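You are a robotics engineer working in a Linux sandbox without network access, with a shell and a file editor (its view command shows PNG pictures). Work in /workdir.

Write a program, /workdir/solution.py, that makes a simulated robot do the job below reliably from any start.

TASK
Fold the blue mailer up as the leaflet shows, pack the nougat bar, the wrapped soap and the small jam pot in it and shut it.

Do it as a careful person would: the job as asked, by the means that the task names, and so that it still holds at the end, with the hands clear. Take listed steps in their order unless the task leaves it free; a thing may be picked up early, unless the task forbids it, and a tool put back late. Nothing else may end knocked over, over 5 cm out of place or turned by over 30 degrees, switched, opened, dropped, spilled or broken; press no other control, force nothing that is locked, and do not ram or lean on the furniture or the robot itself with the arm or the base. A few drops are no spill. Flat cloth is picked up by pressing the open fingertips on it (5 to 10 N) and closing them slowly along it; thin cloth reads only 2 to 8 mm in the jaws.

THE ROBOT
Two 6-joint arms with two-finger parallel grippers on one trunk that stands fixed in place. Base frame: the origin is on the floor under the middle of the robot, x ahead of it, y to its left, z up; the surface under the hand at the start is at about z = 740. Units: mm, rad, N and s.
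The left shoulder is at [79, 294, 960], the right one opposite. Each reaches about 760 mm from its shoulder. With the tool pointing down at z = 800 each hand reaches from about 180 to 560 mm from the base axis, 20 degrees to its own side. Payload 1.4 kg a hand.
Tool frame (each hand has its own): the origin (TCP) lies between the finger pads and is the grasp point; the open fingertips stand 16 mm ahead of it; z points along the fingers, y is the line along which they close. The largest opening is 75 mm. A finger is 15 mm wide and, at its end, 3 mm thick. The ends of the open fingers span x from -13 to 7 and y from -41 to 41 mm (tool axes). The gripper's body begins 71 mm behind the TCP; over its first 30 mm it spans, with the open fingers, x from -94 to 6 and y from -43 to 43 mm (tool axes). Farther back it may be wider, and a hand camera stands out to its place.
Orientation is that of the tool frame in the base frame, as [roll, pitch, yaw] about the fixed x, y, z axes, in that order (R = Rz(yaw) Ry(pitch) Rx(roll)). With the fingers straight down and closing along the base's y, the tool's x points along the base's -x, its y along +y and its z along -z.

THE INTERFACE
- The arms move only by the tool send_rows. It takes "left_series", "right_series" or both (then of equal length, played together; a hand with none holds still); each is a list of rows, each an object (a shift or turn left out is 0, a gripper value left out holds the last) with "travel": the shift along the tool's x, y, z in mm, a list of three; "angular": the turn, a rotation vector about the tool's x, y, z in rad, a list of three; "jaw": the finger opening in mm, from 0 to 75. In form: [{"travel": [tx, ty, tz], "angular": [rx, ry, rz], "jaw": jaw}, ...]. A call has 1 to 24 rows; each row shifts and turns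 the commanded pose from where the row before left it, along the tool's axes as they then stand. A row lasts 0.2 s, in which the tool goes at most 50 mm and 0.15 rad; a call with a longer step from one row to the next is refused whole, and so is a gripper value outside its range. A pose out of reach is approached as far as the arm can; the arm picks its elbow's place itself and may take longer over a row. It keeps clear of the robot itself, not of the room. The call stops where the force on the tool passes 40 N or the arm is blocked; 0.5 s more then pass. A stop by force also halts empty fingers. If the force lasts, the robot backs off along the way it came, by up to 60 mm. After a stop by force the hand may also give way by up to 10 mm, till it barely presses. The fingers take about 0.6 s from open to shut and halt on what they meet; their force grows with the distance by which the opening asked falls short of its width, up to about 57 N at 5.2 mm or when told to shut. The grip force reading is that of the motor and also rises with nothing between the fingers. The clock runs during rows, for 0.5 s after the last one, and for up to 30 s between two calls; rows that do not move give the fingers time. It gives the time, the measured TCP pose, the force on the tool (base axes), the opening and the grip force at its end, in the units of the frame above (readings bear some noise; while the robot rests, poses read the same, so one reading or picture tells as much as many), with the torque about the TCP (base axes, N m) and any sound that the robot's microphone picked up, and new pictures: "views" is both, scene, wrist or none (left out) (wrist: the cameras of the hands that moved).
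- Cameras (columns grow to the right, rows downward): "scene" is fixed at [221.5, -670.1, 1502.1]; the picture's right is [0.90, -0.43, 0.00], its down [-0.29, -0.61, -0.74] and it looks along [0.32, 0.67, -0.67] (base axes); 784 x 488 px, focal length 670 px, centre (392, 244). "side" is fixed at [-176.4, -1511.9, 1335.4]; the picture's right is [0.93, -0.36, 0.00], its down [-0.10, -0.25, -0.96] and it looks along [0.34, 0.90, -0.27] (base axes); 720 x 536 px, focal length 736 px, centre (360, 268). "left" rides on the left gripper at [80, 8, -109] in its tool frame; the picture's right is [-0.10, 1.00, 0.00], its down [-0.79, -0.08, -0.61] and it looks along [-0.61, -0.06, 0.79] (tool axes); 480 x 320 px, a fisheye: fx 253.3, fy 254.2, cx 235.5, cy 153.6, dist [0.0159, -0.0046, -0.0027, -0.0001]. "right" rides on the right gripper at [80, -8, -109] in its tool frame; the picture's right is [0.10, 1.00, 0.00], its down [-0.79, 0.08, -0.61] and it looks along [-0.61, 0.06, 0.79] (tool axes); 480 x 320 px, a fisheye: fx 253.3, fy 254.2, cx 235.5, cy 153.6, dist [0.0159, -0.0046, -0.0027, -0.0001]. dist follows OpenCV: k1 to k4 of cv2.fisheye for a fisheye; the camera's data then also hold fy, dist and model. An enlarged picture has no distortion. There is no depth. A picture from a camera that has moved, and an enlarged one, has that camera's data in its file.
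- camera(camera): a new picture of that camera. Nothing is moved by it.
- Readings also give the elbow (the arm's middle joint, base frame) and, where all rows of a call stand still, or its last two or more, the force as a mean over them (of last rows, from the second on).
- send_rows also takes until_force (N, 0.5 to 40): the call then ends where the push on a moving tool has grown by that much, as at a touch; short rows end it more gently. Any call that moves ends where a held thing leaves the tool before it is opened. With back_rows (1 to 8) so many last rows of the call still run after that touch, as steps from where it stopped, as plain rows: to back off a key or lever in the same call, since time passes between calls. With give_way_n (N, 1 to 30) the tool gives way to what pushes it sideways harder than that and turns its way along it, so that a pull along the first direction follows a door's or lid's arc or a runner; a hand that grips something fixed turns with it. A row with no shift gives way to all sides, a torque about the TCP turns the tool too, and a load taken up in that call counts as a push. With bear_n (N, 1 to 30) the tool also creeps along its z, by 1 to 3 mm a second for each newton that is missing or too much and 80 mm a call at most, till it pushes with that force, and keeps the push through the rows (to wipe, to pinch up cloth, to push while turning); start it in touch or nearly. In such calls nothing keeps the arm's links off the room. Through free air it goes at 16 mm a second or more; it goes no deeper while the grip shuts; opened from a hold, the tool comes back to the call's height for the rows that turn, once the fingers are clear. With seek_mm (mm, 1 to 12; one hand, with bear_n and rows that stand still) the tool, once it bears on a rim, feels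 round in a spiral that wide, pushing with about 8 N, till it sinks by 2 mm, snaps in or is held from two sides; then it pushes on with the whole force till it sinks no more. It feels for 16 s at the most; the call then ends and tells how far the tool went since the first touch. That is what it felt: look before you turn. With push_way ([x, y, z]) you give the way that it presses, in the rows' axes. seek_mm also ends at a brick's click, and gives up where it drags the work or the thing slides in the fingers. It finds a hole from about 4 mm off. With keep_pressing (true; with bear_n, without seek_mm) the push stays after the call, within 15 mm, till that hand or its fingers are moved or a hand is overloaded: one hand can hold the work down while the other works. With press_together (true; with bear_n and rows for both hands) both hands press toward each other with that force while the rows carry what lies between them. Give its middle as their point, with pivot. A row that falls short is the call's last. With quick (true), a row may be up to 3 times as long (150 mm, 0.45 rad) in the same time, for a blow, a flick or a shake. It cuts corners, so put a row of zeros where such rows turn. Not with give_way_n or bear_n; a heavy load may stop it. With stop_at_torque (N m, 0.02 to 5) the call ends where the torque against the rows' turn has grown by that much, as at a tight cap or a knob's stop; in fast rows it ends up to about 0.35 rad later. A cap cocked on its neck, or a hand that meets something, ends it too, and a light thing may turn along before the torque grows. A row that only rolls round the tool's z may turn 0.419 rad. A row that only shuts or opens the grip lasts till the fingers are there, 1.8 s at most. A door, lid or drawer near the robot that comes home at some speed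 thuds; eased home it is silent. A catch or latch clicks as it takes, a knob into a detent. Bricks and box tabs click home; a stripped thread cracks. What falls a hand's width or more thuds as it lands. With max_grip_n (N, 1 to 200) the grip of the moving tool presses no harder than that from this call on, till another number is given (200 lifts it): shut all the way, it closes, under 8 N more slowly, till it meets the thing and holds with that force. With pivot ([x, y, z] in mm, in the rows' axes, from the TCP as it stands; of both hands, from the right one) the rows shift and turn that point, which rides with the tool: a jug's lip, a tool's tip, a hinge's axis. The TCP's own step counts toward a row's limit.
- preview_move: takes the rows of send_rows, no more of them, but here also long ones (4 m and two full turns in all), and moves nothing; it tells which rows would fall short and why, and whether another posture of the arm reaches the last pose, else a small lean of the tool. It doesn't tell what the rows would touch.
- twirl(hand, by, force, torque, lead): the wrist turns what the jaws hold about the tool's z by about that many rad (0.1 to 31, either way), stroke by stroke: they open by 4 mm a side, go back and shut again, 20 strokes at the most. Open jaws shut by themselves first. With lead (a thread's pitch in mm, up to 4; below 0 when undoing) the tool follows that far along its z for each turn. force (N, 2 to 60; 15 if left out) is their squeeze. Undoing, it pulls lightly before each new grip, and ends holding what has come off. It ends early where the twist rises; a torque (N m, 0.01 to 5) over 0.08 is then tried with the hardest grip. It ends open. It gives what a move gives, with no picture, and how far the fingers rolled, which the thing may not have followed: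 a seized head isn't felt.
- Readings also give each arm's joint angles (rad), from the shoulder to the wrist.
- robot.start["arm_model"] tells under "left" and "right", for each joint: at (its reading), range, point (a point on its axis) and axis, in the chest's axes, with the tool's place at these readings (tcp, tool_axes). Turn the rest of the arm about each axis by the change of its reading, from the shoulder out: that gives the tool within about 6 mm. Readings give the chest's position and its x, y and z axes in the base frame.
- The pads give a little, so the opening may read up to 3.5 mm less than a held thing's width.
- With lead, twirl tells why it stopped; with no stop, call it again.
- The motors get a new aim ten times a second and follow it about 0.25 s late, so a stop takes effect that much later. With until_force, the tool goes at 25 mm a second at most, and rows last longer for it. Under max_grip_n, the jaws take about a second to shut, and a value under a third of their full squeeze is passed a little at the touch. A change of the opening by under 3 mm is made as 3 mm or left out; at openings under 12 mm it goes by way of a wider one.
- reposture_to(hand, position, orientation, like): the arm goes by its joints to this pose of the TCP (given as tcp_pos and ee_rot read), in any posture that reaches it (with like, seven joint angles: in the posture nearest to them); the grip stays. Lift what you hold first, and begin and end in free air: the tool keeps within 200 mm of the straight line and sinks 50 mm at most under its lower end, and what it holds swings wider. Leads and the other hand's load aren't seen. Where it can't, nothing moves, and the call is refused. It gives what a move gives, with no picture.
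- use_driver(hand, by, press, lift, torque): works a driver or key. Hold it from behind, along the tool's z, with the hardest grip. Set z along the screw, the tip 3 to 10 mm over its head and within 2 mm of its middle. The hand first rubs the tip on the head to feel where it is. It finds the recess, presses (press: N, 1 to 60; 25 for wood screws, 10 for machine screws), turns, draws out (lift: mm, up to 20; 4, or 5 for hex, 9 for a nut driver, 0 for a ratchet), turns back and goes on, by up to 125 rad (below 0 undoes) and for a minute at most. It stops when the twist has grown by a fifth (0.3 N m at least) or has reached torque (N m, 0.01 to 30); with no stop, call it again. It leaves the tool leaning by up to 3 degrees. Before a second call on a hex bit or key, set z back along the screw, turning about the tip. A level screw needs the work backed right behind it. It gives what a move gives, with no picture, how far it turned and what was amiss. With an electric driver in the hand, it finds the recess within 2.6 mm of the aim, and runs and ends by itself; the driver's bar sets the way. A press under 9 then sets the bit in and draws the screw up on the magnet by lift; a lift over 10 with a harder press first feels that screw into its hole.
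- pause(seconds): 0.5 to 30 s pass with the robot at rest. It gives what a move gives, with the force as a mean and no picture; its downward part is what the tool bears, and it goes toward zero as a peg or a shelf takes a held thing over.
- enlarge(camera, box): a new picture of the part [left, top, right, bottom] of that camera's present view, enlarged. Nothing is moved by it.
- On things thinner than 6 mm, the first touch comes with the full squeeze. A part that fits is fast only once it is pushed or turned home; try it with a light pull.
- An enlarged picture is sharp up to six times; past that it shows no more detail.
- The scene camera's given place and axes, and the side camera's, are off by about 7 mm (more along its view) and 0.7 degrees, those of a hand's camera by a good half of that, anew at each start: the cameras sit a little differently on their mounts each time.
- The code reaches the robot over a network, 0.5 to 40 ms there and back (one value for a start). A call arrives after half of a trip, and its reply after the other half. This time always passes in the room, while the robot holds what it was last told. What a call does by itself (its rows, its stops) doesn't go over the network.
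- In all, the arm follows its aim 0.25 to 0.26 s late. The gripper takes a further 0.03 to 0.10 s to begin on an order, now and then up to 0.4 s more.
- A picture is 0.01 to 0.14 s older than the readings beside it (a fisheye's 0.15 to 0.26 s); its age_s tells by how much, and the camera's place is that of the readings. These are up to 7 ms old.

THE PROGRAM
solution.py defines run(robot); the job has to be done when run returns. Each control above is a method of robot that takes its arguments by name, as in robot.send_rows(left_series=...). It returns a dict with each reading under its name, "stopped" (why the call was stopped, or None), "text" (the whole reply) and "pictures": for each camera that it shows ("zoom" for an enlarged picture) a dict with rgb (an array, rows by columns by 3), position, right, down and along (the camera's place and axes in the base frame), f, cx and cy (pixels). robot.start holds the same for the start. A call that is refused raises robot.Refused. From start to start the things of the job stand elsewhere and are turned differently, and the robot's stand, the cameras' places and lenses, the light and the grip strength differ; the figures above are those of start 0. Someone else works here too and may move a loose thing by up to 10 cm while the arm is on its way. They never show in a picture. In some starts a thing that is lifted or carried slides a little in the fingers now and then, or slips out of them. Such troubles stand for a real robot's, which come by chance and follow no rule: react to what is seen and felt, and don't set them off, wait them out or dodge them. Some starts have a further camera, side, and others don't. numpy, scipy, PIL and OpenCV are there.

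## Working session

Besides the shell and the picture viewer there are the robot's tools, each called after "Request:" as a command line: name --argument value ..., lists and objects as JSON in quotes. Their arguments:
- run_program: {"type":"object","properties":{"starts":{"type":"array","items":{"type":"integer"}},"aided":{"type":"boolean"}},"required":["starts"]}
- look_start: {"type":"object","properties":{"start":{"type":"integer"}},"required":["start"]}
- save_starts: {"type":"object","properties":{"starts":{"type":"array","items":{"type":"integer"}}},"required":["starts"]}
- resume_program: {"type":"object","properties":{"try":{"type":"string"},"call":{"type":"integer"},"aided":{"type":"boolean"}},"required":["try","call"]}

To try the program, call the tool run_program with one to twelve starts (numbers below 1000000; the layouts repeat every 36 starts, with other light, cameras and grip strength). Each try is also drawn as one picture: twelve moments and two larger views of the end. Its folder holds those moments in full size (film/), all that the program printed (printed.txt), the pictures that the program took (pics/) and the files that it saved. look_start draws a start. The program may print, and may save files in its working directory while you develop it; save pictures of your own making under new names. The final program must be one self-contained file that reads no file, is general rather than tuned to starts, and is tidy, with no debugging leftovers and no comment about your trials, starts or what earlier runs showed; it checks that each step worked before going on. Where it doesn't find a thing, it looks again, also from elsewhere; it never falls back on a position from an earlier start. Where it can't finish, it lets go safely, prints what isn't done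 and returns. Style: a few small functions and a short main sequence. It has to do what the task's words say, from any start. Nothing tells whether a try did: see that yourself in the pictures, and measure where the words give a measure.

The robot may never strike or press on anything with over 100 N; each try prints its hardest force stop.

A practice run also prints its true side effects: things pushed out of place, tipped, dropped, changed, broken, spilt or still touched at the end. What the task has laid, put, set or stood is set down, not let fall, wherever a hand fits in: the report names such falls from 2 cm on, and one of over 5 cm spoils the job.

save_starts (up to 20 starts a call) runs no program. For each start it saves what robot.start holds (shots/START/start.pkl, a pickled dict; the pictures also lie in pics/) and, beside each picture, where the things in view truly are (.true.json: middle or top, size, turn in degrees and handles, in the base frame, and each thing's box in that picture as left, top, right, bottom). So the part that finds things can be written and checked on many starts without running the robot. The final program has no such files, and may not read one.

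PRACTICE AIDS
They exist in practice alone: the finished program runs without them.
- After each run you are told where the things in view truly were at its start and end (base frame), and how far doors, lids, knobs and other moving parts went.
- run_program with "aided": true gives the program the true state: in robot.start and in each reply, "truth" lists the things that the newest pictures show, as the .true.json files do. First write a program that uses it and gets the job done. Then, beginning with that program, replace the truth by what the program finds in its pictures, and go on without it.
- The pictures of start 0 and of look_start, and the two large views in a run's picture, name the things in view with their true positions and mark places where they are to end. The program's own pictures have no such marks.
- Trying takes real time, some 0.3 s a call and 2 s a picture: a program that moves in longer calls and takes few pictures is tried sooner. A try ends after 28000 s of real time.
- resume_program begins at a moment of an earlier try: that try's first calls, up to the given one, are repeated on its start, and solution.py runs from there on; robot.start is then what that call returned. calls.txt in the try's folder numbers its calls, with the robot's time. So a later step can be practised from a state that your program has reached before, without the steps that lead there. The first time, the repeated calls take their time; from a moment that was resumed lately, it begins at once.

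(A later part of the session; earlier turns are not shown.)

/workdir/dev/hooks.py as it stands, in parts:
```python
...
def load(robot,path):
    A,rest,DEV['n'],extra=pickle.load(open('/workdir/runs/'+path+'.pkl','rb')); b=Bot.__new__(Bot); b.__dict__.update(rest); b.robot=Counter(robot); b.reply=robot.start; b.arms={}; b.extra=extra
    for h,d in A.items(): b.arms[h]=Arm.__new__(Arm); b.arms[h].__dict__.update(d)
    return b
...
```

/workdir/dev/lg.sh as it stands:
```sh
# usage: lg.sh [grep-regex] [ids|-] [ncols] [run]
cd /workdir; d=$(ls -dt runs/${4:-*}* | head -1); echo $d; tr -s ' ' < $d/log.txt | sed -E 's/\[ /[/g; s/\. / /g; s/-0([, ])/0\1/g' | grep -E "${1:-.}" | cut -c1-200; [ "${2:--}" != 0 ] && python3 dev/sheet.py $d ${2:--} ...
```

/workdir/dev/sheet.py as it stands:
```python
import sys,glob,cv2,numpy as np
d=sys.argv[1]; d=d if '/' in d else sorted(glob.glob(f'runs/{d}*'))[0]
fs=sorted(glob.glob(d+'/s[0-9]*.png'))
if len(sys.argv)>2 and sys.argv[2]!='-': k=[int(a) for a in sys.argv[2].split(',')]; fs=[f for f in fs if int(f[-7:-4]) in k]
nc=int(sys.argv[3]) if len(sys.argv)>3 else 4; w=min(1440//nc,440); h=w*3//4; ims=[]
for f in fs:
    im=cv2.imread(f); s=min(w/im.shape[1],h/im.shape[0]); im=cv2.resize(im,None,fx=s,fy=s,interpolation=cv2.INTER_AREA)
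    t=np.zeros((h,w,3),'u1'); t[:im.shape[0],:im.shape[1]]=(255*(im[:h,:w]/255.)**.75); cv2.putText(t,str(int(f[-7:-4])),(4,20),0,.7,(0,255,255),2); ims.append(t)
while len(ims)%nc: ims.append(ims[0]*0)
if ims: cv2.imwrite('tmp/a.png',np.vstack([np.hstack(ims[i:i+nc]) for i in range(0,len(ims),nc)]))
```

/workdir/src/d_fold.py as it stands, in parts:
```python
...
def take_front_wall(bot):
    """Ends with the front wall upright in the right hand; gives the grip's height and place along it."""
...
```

View /workdir/tmp/a.png

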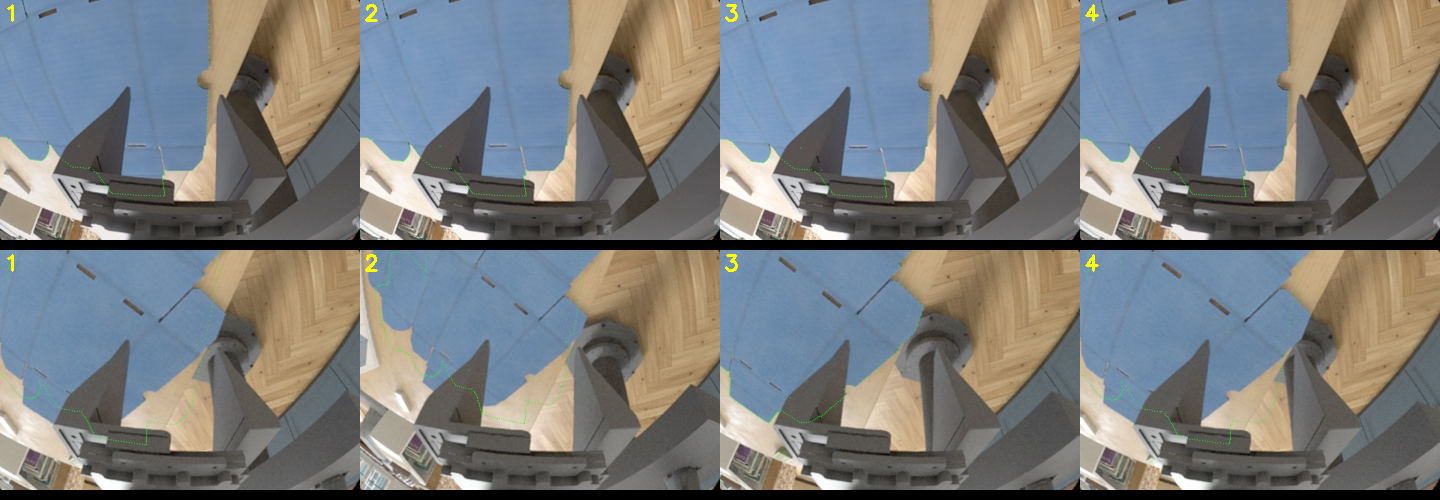

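```bash
cd /workdir; sh dev/lg.sh 'LOOK|TEXT|FAIL|pry|slide' 0 4 062_start27 | sed -n 2,26p; cat > tmp/c1.py <<'E'
import pickle,glob,numpy as np,sys
np.set_printoptions(precision=1,suppress=True,linewidth=200)
for f in sorted(glob.glob(f'runs/{sys.argv[1]}*/take_front_wall.pkl')):
    A,rest,n,_=pickle.load(open(f,'rb')); print(f[5:17],n,[A[h]['tip_offset'] for h in A],rest['box'][:2,3])
E
python3 tmp/c1.py 06; for s in 0 9 14; do sh dev/lg.sh 'pry' 0 4 062_start$s | sed -n 2,6p; done
```

```text
56 r 73 slide_into_reach to -15,-55,6 e 1,1,2 F -1,2,3 w 70.1 | [424,-146,0] y50 t0
57 r 74 slide_into_reach to -15,-55,1 e -3,2,-1 F -2,2,15 w 69.8 | [424,-146,0] y50 t0
58 r 76 slide_into_reach to -15,-55,1 e 25,-4,2 F 6,2,16 w 69.8 | [420,-157,0] y48 t0
59 r 77 slide_into_reach to -15,-55,61 e 1,2,1 F 3,-1,-2 w 70.1 | [419,-158,1] y48 t0
 LOOK 1 r hover_at_front n=98/161 d [0 0 27 27 -2 -0.] box 423,-162,47.4 f=1.2(0.0) | 419,-158,1] y48 t0
63 r 91 slide_into_reach to -15,-55,6 e 0,2,2 F 0,0,1 w 70.1 | [419,-158,1] y48 t0
64 r 92 slide_into_reach to -15,-55,1 e -4,3,-1 F -1,1,14 w 69.8 | [419,-158,0] y48 t0
65 r 94 slide_into_reach to -15,-55,1 e 23,-4,0 F 7,0,11 w 69.8 | [410,-176,0] y45 t0
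66 r 95 slide_into_reach to -15,-55,61 e 0,1,-1 F 0,1,-2 w 70.1 | [400,-181,1] y43 t0
 LOOK 2 r hover_at_front n=100/166 d [1 0 17 10 1 0.] box 405,-185,42.2 f=1.6(0.0) | 400,-181,1] y43 t0
 TEXT 70 right hand out of reach, approached as far as the arm can: row 2 (row 2: joint 6 at its end (1 is at the shoulder); short by 11.0 mm and 0.035 rad)
 TEXT 71 right hand out of reach, approached as far as the arm can: row 1 (row 1: joint 6 at its end (1 is at the shoulder); short by 11.0 mm and 0.035 rad)
 TEXT 72 right hand out of reach, approached as far as the arm can: row 1 (row 1: joint 6 at its end (1 is at the shoulder); short by 8.0 mm and 0.035 rad)
72 r 103 pry_front to -83,-25,4 e 1,5,7 F 0,0,0 w 70.1 | [400,-181,1] y43 t0
 TEXT 73 right hand out of reach, approached as far as the arm can: row 1 (row 1: joint 6 at its end (1 is at the shoulder); short by 16.0 mm and 0.052 rad)
 TEXT 74 right hand out of reach, approached as far as the arm can: row 1 (row 1: joint 6 at its end (1 is at the shoulder); short by 19.0 mm and 0.07 rad)
 TEXT 75 right hand out of reach, approached as far as the arm can: row 1 (row 1: joint 6 at its end (1 is at the shoulder); short by 11.0 mm and 0.052 rad)
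75 r 105 pry_front to -83,-25,0 e -7,13,-2 F -5,4,26 w 69.4 | [400,-181,1] y43 t0
 TEXT 76 right hand out of reach, approached as far as the arm can: row 1 (row 1: joint 6 at its end (1 is at the shoulder); short by 9.0 mm and 0.035 rad)
 TEXT 77 right hand out of reach, approached as far as the arm can: row 1 (row 1: joint 6 at its end (1 is at the shoulder); short by 7.0 mm and 0.035 rad) | s
77 r 107 pry_front to -90,-14,0 e 0,0,0 F -6,4,25 w 70.1 | [400,-182,1] y43 t0
 TEXT 79 right hand out of reach, approached as far as the arm can: row 1 (row 1: joint 6 at its end (1 is at the shoulder); short by 9.0 mm and 0.017 rad)
 TEXT 80 right hand out of reach, approached as far as the arm can: row 1 (row 1: joint 6 at its end (1 is at the shoulder); short by 29.0 mm and 0.035 rad)
 TEXT 81 right hand out of reach, approached as far as the arm can: row 1 (row 1: joint 6 at its end (1 is at the shoulder); short by 20.0 mm and 0.017 rad)
 LOOK 3 r hover_at_front n=90/157 d [0 0 1 1 0 -0.] box 405,-185,42.4 f=3.0(0.4) | 400,-182,1] y43 t0
062_start0/t 57 [array([5.3, 2.7, 1.5]), array([-2. ,  0.1,  5.8])] [ 354.5 -112.9]
062_start10/ 52 [array([-0.5,  2.8,  0.5]), array([-0.1, -3. ,  3.5])] [ 488.7 -313.4]
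062_start14/ 55 [array([-3.7,  6.7, -0.2]), array([ 3.4,  0.3, -2.8])] [339.8 -11.8]
062_start24/ 61 [array([ 6.7,  0.4, -2.5]), array([ 6.4, -4.5, -6.4])] [ 464.1 -323.8]
062_start27/ 55 [array([-0.9, -2.3,  3.1]), array([ 2.8, -3.9, -2. ])] [ 426.2 -147.5]
062_start9/t 52 [array([-4.4, -4.5,  6. ]), array([5.2, 3.4, 0.3])] [ 311.1 -106.8]
61 r 76 pry_front to -83,-25,4 e 3,3,2 F 0,-1,1 w 72.0 | [346,-114,0] y-19 t0
62 r 77 pry_front to -83,-25,0 e -2,1,-2 F 4,-1,30 w 71.6 | [346,-114,1] y-19 t0
63 r 84 pry_front to -82,-25,0 e -10,1,-1 F -1,1,31 w 52.2 | [346,-114,1] y-19 t0
64 r 86 pry_front to -79,-25,15 e 8,5,-10 F 2,2,19 w 17.3 | [346,-114,1] y-19 t0
65 r 87 pry_front to -79,-25,15 e -13,5,6 F -2,5,30 w 73.1 | [346,-114,1] y-19 t0
66 r 87 pry_front to -83,-25,4 e 1,-1,1 F 0,-2,3 w 69.9 | [342,-175,1] y-38 t0
67 r 88 pry_front to -83,-25,0 e -1,-4,-3 F -1,0,29 w 69.6 | [342,-175,1] y-38 t0
68 r 94 pry_front to -82,-25,0 e -2,-4,-3 F -3,2,25 w 67.6 | [342,-175,0] y-38 t0
69 r 96 pry_front to -78,-25,19 e 3,-2,-3 F -2,3,30 w 65.0 | fw=38 [342,-175,0] y-38 t0
70 r 98 pry_front to -78,-25,19 e 0,-3,-1 F -2,4,32 w 73.4 | fw=14 [342,-175,0] y-38 t0
59 r 74 pry_front to -83,-25,4 e 0,2,1 F 1,0,2 w 71.9 | [340,-13,0] y5 t0
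60 r 75 pry_front to -83,-25,0 e -4,-1,-4 F -3,2,29 w 71.6 | [340,-13,0] y5 t0
61 r 81 pry_front to -82,-25,0 e -3,-2,-4 F -6,4,30 w 69.4 | [340,-13,0] y5 t0
62 r 83 pry_front to -78,-25,20 e 1,0,-4 F 2,5,30 w 66.3 | fw=40 [340,-13,0] y5 t0
63 r 84 pry_front to -78,-25,20 e -1,0,-2 F 0,3,31 w 73.5 | fw=14 [340,-13,0] y5 t0
```

```bash
cd /workdir; ls runs/062_start24/pics | grep zoom | head -12; python3 - <<'E'
import cv2,glob,numpy as np
ims=[]
for s in 24,0,14,27:
    fs=sorted(glob.glob(f'runs/062_start{s}/pics/*zoom*.png'))[:2]
    ims.append(np.hstack([cv2.resize(cv2.imread(f),(720,320)) for f in fs])); print(fs,cv2.imread(fs[0]).shape)
cv2.imwrite('tmp/a.png',np.vstack(ims[:3]))
E
cat runs/062_start24/pics/*zoom*.json | head -c 600; grep -n "survey_blank\|measure_tips\|cal " runs/062_start24/log.txt | cut -c1-90 | sed -n 14,40p
```

```text
034_zoom.json
034_zoom.png
038_zoom.json
038_zoom.png
041_zoom.json
041_zoom.png
071_zoom.json
071_zoom.png
116_zoom.json
116_zoom.png
118_zoom.json
118_zoom.png
['runs/062_start24/pics/034_zoom.png', 'runs/062_start24/pics/038_zoom.png'] (480, 480, 3)
['runs/062_start0/pics/036_zoom.png', 'runs/062_start0/pics/066_zoom.png'] (480, 480, 3)
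['runs/062_start14/pics/034_zoom.png', 'runs/062_start14/pics/064_zoom.png'] (480, 480, 3)
['runs/062_start27/pics/034_zoom.png', 'runs/062_start27/pics/064_zoom.png'] (480, 480, 3)
{"position": [365.6, -353.9, 916.1], "right": [0.0041, 0.9995, 0.0311], "down": [0.7999, -0.0219, 0.5997], "along": [0.6, 0.0224, -0.7997], "f": 634.3, "cx": 226.8, "cy": 303.3, "age_s": 0.254}{"position": [370.8, -354.1, 906.9], "right": [0.0026, 0.9995, 0.0308], "down": [0.7994, -0.0207, 0.6004], "along": [0.6007, 0.023, -0.7991], "f": 634.3, "cx": 226.8, "cy": 303.3, "age_s": 0.242}{"position": [359.7, -353.5, 924.5], "right": [0.0033, 0.9995, 0.0307], "down": [0.7993, -0.0211, 0.6006], "along": [0.6009, 0.0226, -0.799], "f": 634.3, "cx": 226.8, "cy": 303.3, "age_s": 0.24}{"position": [332.15:24 r 28 survey_blank to 31,58,64 e 0,-0,1 F -9,2,0 w 74.9 |  [468,-321,0] y19 t0
16:  cal 9 1.7
17:27 r 31 measure_tips to -30,-19,50 e 0,1,-0 F 0,-0,0 w 74.9 |  [468,-321,0] y19 t0
18:30 r 33 measure_tips to -24,-21,40 e -1,1,0 F -4,2,1 w 74.9 |  [468,-321,0] y19 t0
19:33 r 35 measure_tips to -36,-17,60 e 1,-0,-1 F 2,-2,-2 w 74.9 |  [468,-321,0] y19 t0
21:37 l 42 survey_blank to -6,143,158 e 1,0,0 F 3,-12,2 w 74.9 |  [468,-321,0] y19 t0
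22:  cal 10 1.7
23:40 l 46 survey_blank to -29,105,108 e 1,-1,1 F 1,-7,0 w 74.9 |  [468,-321,0] y19 t0
24:  cal 11 1.7
25:43 l 49 survey_blank to 2,123,117 e 1,-1,2 F -4,10,-1 w 74.9 |  [468,-321,0] y19 t0
26:  cal 12 2.0
27:46 l 53 survey_blank to 25,109,79 e 1,-0,1 F -5,12,0 w 74.9 |  [468,-321,0] y19 t0
28:  cal 13 1.9
29:49 l 58 survey_blank to -19,115,117 e 0,1,-2 F 1,-13,-0 w 74.9 |  [468,-321,0] y19 t0
30:  cal 14 2.1
31:52 l 61 survey_blank to 34,117,98 e 1,-0,2 F -5,11,1 w 74.9 |  [468,-321,0] y19 t0
32:  cal 15 2.3
33:55 l 66 survey_blank to 8,98,69 e 1,-1,1 F 3,-9,-1 w 74.9 |  [468,-321,0] y19 t0
34:  cal 16 2.3
35:58 l 68 measure_tips to -20,126,50 e 2,-1,2 F -0,5,1 w 74.9 |  [468,-321,0] y19 t0
```

View /workdir/tmp/a.png

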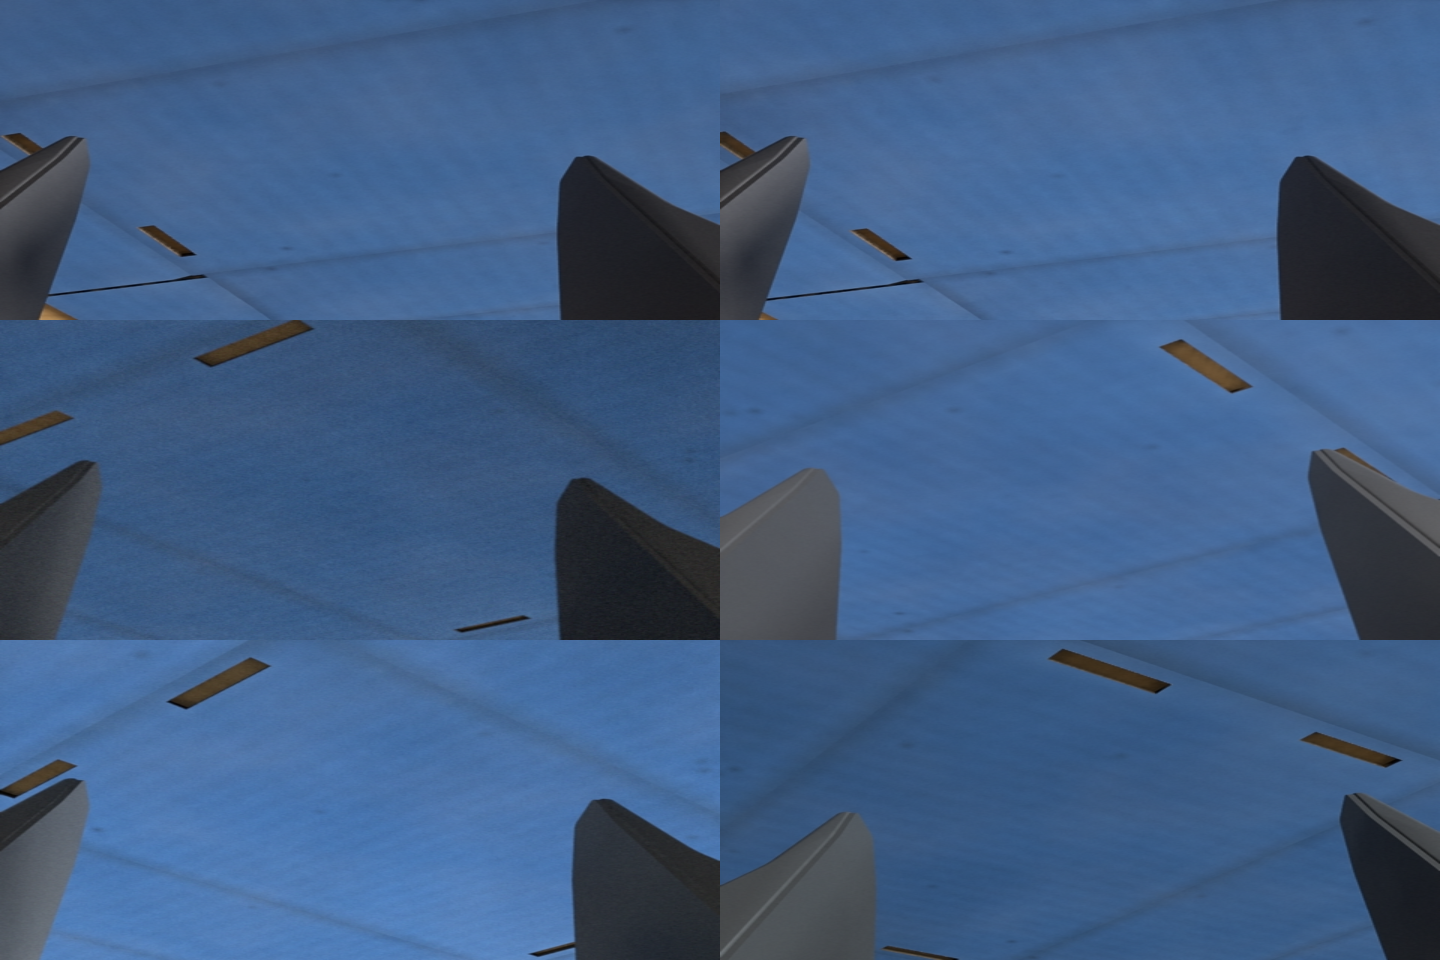

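```bash
cd /workdir; sh dev/lg.sh . 0 4 062_start14 | sed -n '/SAVED press_ears/,$p' | cut -c1-150; sh dev/lg.sh . 0 4 062_start9 | sed -n '/SAVED pinch_ears/,$p' | cut -c1-150
```

```text
SAVED press_ears at call 116
117 l 188 press_ears to 38,73,96 e 2,3,0 F -5,3,3 w 0.0 | lfe=86 bw=58 [396,-281,0] y-11 t0
118 l 189 press_ears to 38,73,63 e -3,2,-3 F -4,2,9 w 0.0 | lbe=94 lfe=86 bw=61 [396,-281,0] y-11 t0
119 l 191 press_ears to 0,73,47 e 1,3,-4 F 4,-1,6 w 0.0 | lfe=81 bw=92 [396,-281,0] y-11 t0
120 l 192 press_ears to 0,73,47 e -2,6,-12 F 1,1,19 w 0.0 | lfe=79 lbe=87 bw=92 [396,-281,0] y-11 t0
121 r 193 press_ears to -59,-55,33 e 0,-1,0 F 1,0,-3 w 40.3 | lfe=79 lbe=86 bw=92 [396,-281,1] y-11 t0
122 r 194 press_ears to -60,-136,118 e 2,0,0 F -3,2,0 w 40.3 | lfe=79 lbe=86 bw=92 [396,-281,1] y-11 t0
SAVED fold_ears_right at call 122
123 r 195 fold_ears to -77,-149,125 e 0,1,1 F 3,-2,0 w 0.0 | lfe=78 lbe=86 bw=92 [396,-281,1] y-11 t0
 LOOK 8 r fold_ears n=151/254 d [-2 0 -2 2 -2 0.] box 398,-281,-11.0 b=90.9(92.4) l=2.1(0.2) | 396,-281,1] y-11 t0
126 r 198 fold_ears to -77,-109,35 e -1,-2,1 F -1,0,3 w 0.0 | lfe=78 lbe=86 bw=92 [396,-281,1] y-11 t0
127 r 200 fold_ears to -29,-69,35 e 4,0,0 F 3,-1,1 w 0.0 | rfe=144 lfe=78 lbe=86 [397,-281,0] y-10 t0
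128 r 202 fold_ears to -44,-63,35 e -4,1,-1 F 2,0,0 w 0.0 | rfe=172 lfe=77 lbe=84 [393,-282,1] y-12 t0
129 r 204 fold_ears to -12,-115,105 e -2,2,0 F 1,0,-3 w 0.0 | lfe=77 lbe=84 bw=92 [393,-282,1] y-12 t0
130 r 208 fold_ears to 48,-212,120 e 0,-1,0 F -5,4,0 w 0.0 | lfe=77 lbe=84 bw=92 [393,-282,1] y-12 t0
 LOOK 9 r fold_ears n=104/116 d [0 0 -4 -2 -1 -0.] box 396,-282,-12.1 b=92.0(92.4) l=0.9(0.2) rfe=87.0(?) | 393,-282,1] y-12 t0
133 r 211 fold_ears to 71,-124,31 e 0,1,-2 F 4,-4,-2 w 0.0 | rbe=4 lfe=77 lbe=84 [393,-282,1] y-12 t0
134 r 214 fold_ears to 50,-52,30 e -3,2,-2 F -2,-1,2 w 0.0 | rbe=170 lfe=77 lbe=85 bw=92 [394,-281,1] y-11 t0
135 r 216 fold_ears to 27,-65,99 e -1,0,-1 F 0,0,-2 w 0.0 | lfe=77 lbe=85 rbe=97 bw=92 [394,-282,1] y-11 t0
SAVED pinch_ears at call 135
137 r 223 pinch_ears to -5,-140,95 e -2,3,0 F -5,-1,1 w 0.0 | lfe=76 lbe=85 rbe=97 [394,-282,1] y-11 t0
138 l 224 pinch_ears to -2,76,54 e -1,4,-6 F 1,-1,-1 w 0.0 | lfe=77 lbe=84 rbe=87 [394,-282,0] y-11 t0
 LOOK 10 r pinch_ears n=119/242 d [0 0 3 1 -2 -0.] box 396,-284,-11.1 f=87.5(87.6) b=87.5(?) l=-0.1(?) rfe=86.8(90.2) rbe=84.8(86.4) | 394,-282,0] y-1
141 r 230 pinch_ears to -23,-90,64 e -1,2,0 F -1,0,3 w 43.7 | lfe=78 lbe=85 rbe=86 fw=87 [394,-282,0] y-11 t0
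142 r 231 pinch_ears to 7,-90,14 e -1,0,0 F -3,0,3 w 43.7 | lfe=78 rbe=86 lbe=85 fw=87 [394,-282,0] y-11 t0
143 r 232 pinch_ears to 7,-90,11 e 2,1,2 F -5,-1,9 w 2.2 | lfe=77 lbe=85 fw=87 [395,-282,0] y-11 t0
144 l 234 pinch_ears to -21,158,129 e 1,0,-1 F 4,-2,-4 w 0.0 | fw=87 bw=86 lfe=77 [395,-282,0] y-11 t0
SAVED raise_side_left at call 144
145 l 237 raise_side to 13,255,191 e 0,2,1 F -3,3,-1 w 0.0 | fw=87 bw=86 lbe=85 [395,-282,0] y-11 t0
146 r 239 raise_side to -47,13,36 e -1,1,-1 F 1,-1,-4 w 2.2 | row=4 fw=87 bw=86 [380,-175,42] y-24 t14
147 l 242 raise_side to 7,116,108 e 0,2,-1 F 4,-3,0 w 0.0 | row=4 lfe=76 [381,-175,42] y-24 t14
148 l 245 raise_side to -8,185,57 e 0,2,-2 F 5,1,-3 w 0.0 | low=4 fw=87 bw=86 [379,-179,40] y-24 t13
149 r 246 raise_side to 7,-90,11 e -1,3,3 F -10,-3,24 w 2.2 | liw=12 rfe=93 rbe=93 lwt=13 low=22 fw=88 lfe=76 bw=86 [382,-171,3] y-24 t1
150 l 248 raise_side to -8,119,80 e 3,6,-2 F 0,2,4 w 69.4 | liw=9 rfe=93 rbe=93 lwt=73 lfe=77 low=23 [383,-171,1] y-24 t0
151 l 249 raise_side to -8,71,58 e 18,9,15 F -3,12,15 w 69.1 | rfe=95 rbe=95 lwt=123 low=24 [386,-187,0] y-28 t0
SAVED lock_side_left at call 151
152 l 251 lock_side to -8,77,17 e 7,-2,5 F -6,2,4 w 36.6 | lfe=103 rfe=94 rbe=94 liw=9 lbe=103 lwt=157 bw=87 [386,-186,0] y-27 t0
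153 l 253 lock_side to -8,90,13 e 7,-9,4 F 7,-6,-2 w 10.8 | lfe=104 rfe=92 rbe=92 liw=16 lbe=104 lwt=154 [388,-181,0] y-27 t0
154 l 254 lock_side to -8,90,15 e 5,-1,2 F -4,1,1 w 2.2 | rfe=92 rbe=92 liw=67 lwt=106 [387,-179,1] y-26 t0
FAIL Stuck('the left wall did not roll over')
END bar[656,179,8]y156t0 soap[426,208,10]y-96t0 pot[552,200,15]y-74t0
 SNAP 11 rfe=92 rbe=92 liw=67 lwt=106 [387,-179,1] y-26 t0
 SNAP 12 rfe=92 rbe=92 liw=67 lwt=106 [387,-179,1] y-26 t0
159 l 256 let_go to -28,90,89 e -1,1,-2 F 3,-1,-1 w 18.0 | lfe=86 liw=32 bw=87 [387,-176,1] y-25 t0
160 r 258 let_go to -18,-90,83 e 2,0,-3 F 1,-1,-4 w 18.3 | lfe=86 liw=32 rbe=86 low=5 lwt=85 fw=58 [387,-176,0] y-25 t0
161 l 259 let_go to -41,117,156 e -2,1,1 F 3,-2,-1 w 18.0 | rbe=86 fw=58 lfe=86 bw=77 liw=32 [387,-176,0] y-25 t0
162 l 262 let_go to -329,481,209 e -2,4,0 F -2,-2,-1 w 18.0 | rbe=86 fw=58 bw=77 lfe=86 [387,-176,0] y-25 t0
163 r 263 let_go to -5,-117,157 e 1,0,-1 F 1,1,-1 w 18.3 | rbe=86 fw=58 bw=77 lfe=86 [387,-176,0] y-25 t0
164 r 264 let_go to 9,-244,209 e 0,-2,1 F -3,1,-1 w 18.3 | rbe=86 bw=77 fw=58 [387,-176,0] y-25 t0
SAVED pinch_ears at call 142
144 r 240 pinch_ears to -5,-140,95 e 1,1,0 F -5,0,1 w 0.0 | lfe=73 lbe=81 [405,-284,1] y-11 t0
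145 l 241 pinch_ears to -3,78,55 e 0,2,-7 F -4,3,5 w 0.0 | lfe=74 lbe=81 [405,-284,0] y-11 t0
 LOOK 12 r pinch_ears n=125/243 d [0 0 3 0 -3 1.] box 399,-288,-10.8 f=86.0(?) b=85.1(?) l=-0.4(?) rfe=87.5(90.9) rbe=87.1(88.8) | 405,-284,0] y-11 t0
148 r 247 pinch_ears to -23,-90,64 e 1,0,0 F -1,1,3 w 43.5 | lfe=75 lbe=82 fw=86 [405,-284,0] y-11 t0
149 r 249 pinch_ears to 7,-90,14 e 0,1,-1 F -3,0,2 w 43.5 | lfe=75 lbe=82 fw=86 [405,-284,0] y-11 t0
150 r 250 pinch_ears to 7,-90,11 e 0,1,1 F -5,0,9 w 2.0 | lfe=75 lbe=82 fw=86 [405,-284,0] y-10 t0
151 l 252 pinch_ears to -22,161,129 e 1,1,-1 F 5,-3,-5 w 0.0 | fw=86 bw=78 lfe=75 [405,-284,0] y-10 t0
SAVED raise_side_left at call 151
152 l 255 raise_side to 10,258,192 e 0,1,0 F 6,-4,1 w 0.0 | fw=86 bw=78 lbe=82 lfe=75 [407,-284,0] y-10 t0
153 r 257 raise_side to -51,17,36 e -1,-1,-2 F 0,-2,-2 w 2.0 | fw=86 bw=78 [388,-173,43] y-24 t14
154 l 260 raise_side to 7,116,108 e -1,3,-2 F 7,-4,0 w 0.0 | fw=86 [387,-174,42] y-24 t13
155 l 263 raise_side to -8,185,57 e -1,4,-1 F 7,1,-3 w 0.0 | fw=86 bw=78 [386,-177,41] y-24 t13
156 r 264 raise_side to 7,-90,11 e 1,1,1 F -10,-3,24 w 2.3 | liw=8 rfe=94 rbe=94 lwt=9 low=26 fw=86 bw=78 lfe=87 [389,-172,2] y-23 t1
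157 l 266 raise_side to -8,119,80 e 0,3,0 F 0,3,2 w 69.3 | rfe=94 rbe=94 liw=6 lwt=7 low=84 fw=86 [389,-172,2] y-23 t1
158 l 268 raise_side to -8,71,58 e 1,4,1 F -4,4,3 w 69.3 | lwt=53 liw=13 rfe=94 rbe=94 lbe=94 fw=86 [390,-172,1] y-23 t1
SAVED lock_side_left at call 158
159 l 269 lock_side to -8,77,17 e 7,0,8 F -3,3,7 w 34.5 | lwt=58 rfe=94 rbe=93 lbe=93 fw=87 bw=78 [390,-173,0] y-23 t0
 TEXT 160 stopped in row 6 (left hand): the held thing left the tool; the commanded pose is now the measured one
162 l 273 lock_side to -8,90,13 e 7,-3,3 F -3,1,1 w 12.2 | liw=123 rfe=93 lwt=52 rbe=93 fw=87 [390,-174,1] y-23 t0
163 l 274 lock_side to -8,90,15 e 7,-1,2 F 5,-2,0 w 8.4 | liw=123 rfe=93 lwt=56 rbe=93 fw=87 [390,-174,1] y-23 t0
164 l 276 press_tabs to -8,90,22 e 5,-2,-1 F 4,-2,-4 w 14.8 | liw=122 rfe=93 lwt=50 rbe=92 fw=87 [389,-172,2] y-22 t1
165 l 277 press_tabs to -8,90,20 e 3,-2,0 F 0,1,0 w 12.2 | liw=122 rfe=93 lwt=52 rbe=92 fw=88 [389,-172,2] y-22 t1
166 l 278 sink_till_click to -8,90,18 e 4,-1,1 F -1,0,-1 w 12.2 | liw=122 rfe=93 lwt=53 rbe=92 fw=88 [389,-172,2] y-22 t1
167 l 279 sink_till_click to -8,90,17 e 3,-1,2 F 7,-4,0 w 11.9 | liw=122 rfe=93 lwt=54 rbe=92 fw=88 [388,-172,1] y-22 t0
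168 l 280 sink_till_click to -8,90,15 e 3,0,2 F -2,1,1 w 10.1 | liw=122 rfe=92 lwt=56 [389,-172,1] y-22 t0
169 l 281 sink_till_click to -8,90,13 e 3,0,3 F -3,2,3 w 9.9 | liw=122 rfe=92 lwt=56 [389,-172,1] y-22 t0
170 l 282 sink_till_click to -8,90,11 e 3,0,5 F -4,3,6 w 9.9 | liw=121 rfe=92 lwt=57 [389,-172,0] y-22 t0
171 l 283 press_tabs to -8,90,76 e -3,2,-3 F -4,2,-1 w 22.0 | lwt=32 rfe=92 liw=73 low=81 [389,-171,2] y-22 t1
172 l 285 press_tabs to -8,88,69 e -2,2,0 F -1,1,2 w 0.0 | liw=80 rfe=92 lwt=35 lfe=87 low=58 [389,-171,1] y-23 t0
173 l 285 sink_till_click to -8,88,65 e -2,2,2 F 1,0,4 w 0.0 | liw=81 lwt=35 lfe=87 low=58 [389,-171,0] y-23 t0
174 l 286 sink_till_click to -8,88,64 e -2,2,3 F 1,-1,6 w 0.0 | liw=81 lwt=35 lfe=87 low=58 [389,-171,0] y-23 t0
175 l 287 sink_till_click to -8,88,62 e -2,1,4 F 1,-1,7 w 0.0 | liw=81 lwt=35 lfe=87 low=59 [389,-171,0] y-23 t0
176 l 288 sink_till_click to -8,88,60 e -1,1,5 F -9,3,10 w 0.0 | liw=81 lwt=35 lfe=87 low=60 lbe=94 [389,-171,0] y-23 t0
177 l 289 sink_till_click to -8,88,58 e -1,1,7 F -5,2,10 w 0.0 | liw=81 lwt=35 lfe=87 low=61 lbe=96 [389,-171,0] y-23 t0
178 l 289 sink_till_click to -8,88,55 e -1,0,9 F -3,0,15 w 0.0 | liw=81 lwt=35 lfe=87 low=62 lbe=98 [389,-171,0] y-23 t0
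179 l 290 press_tabs to -8,89,80 e -3,1,-3 F -1,1,-3 w 0.0 | liw=74 lwt=33 lfe=87 low=54 [389,-171,1] y-23 t0
180 l 291 lock_side to -8,90,40 e 8,-5,20 F -10,1,28 w 26.1 | liw=81 lwt=34 lfe=87 low=65 lbe=105 [394,-173,0] y-26 t0
 TEXT 181 stopped in row 1 (left hand): the force on the tool passed its limit at 45 N (the readings are from after the stop); the commanded pose is n
181 l 292 press_tabs to 9,85,64 e 0,0,0 F -3,1,11 w 16.2 | liw=76 lwt=38 lfe=87 low=66 lbe=109 [398,-176,1] y-28 t0
FAIL Blocked('the left hand met something')
END bar[407,189,8]y-56t0 soap[219,210,10]y26t0 pot[326,184,15]y-81t0
 SNAP 13 liw=76 lwt=38 lfe=87 low=66 lbe=109 [398,-176,1] y-28 t0
 SNAP 14 liw=76 lwt=38 lfe=87 low=66 lbe=109 [398,-176,1] y-28 t0
186 l 294 let_go to -14,86,137 e -7,3,-13 F 5,-3,-1 w 32.2 | liw=72 lwt=32 lfe=87 bw=81 [398,-176,1] y-28 t0
187 r 296 let_go to -15,-91,82 e -2,1,-1 F 0,1,-4 w 18.0 | liw=72 lfe=87 lwt=32 fw=58 low=52 [398,-176,0] y-28 t0
188 l 297 let_go to -27,113,157 e -5,1,-10 F 7,-3,0 w 32.2 | liw=72 fw=58 lwt=32 lfe=87 low=52 [398,-176,0] y-28 t0
189 l 300 let_go to -329,481,209 e -3,3,6 F -2,-3,-3 w 32.2 | fw=58 bw=78 lfe=87 liw=72 [398,-176,0] y-28 t0
190 r 301 let_go to -3,-118,157 e -1,0,-1 F 1,1,-3 w 18.0 | fw=58 bw=78 liw=72 [398,-176,0] y-28 t0
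191 r 303 let_go to 9,-244,209 e 1,0,-2 F -4,0,-3 w 18.0 | bw=78 fw=58 liw=72 [398,-176,0] y-28 t0
```

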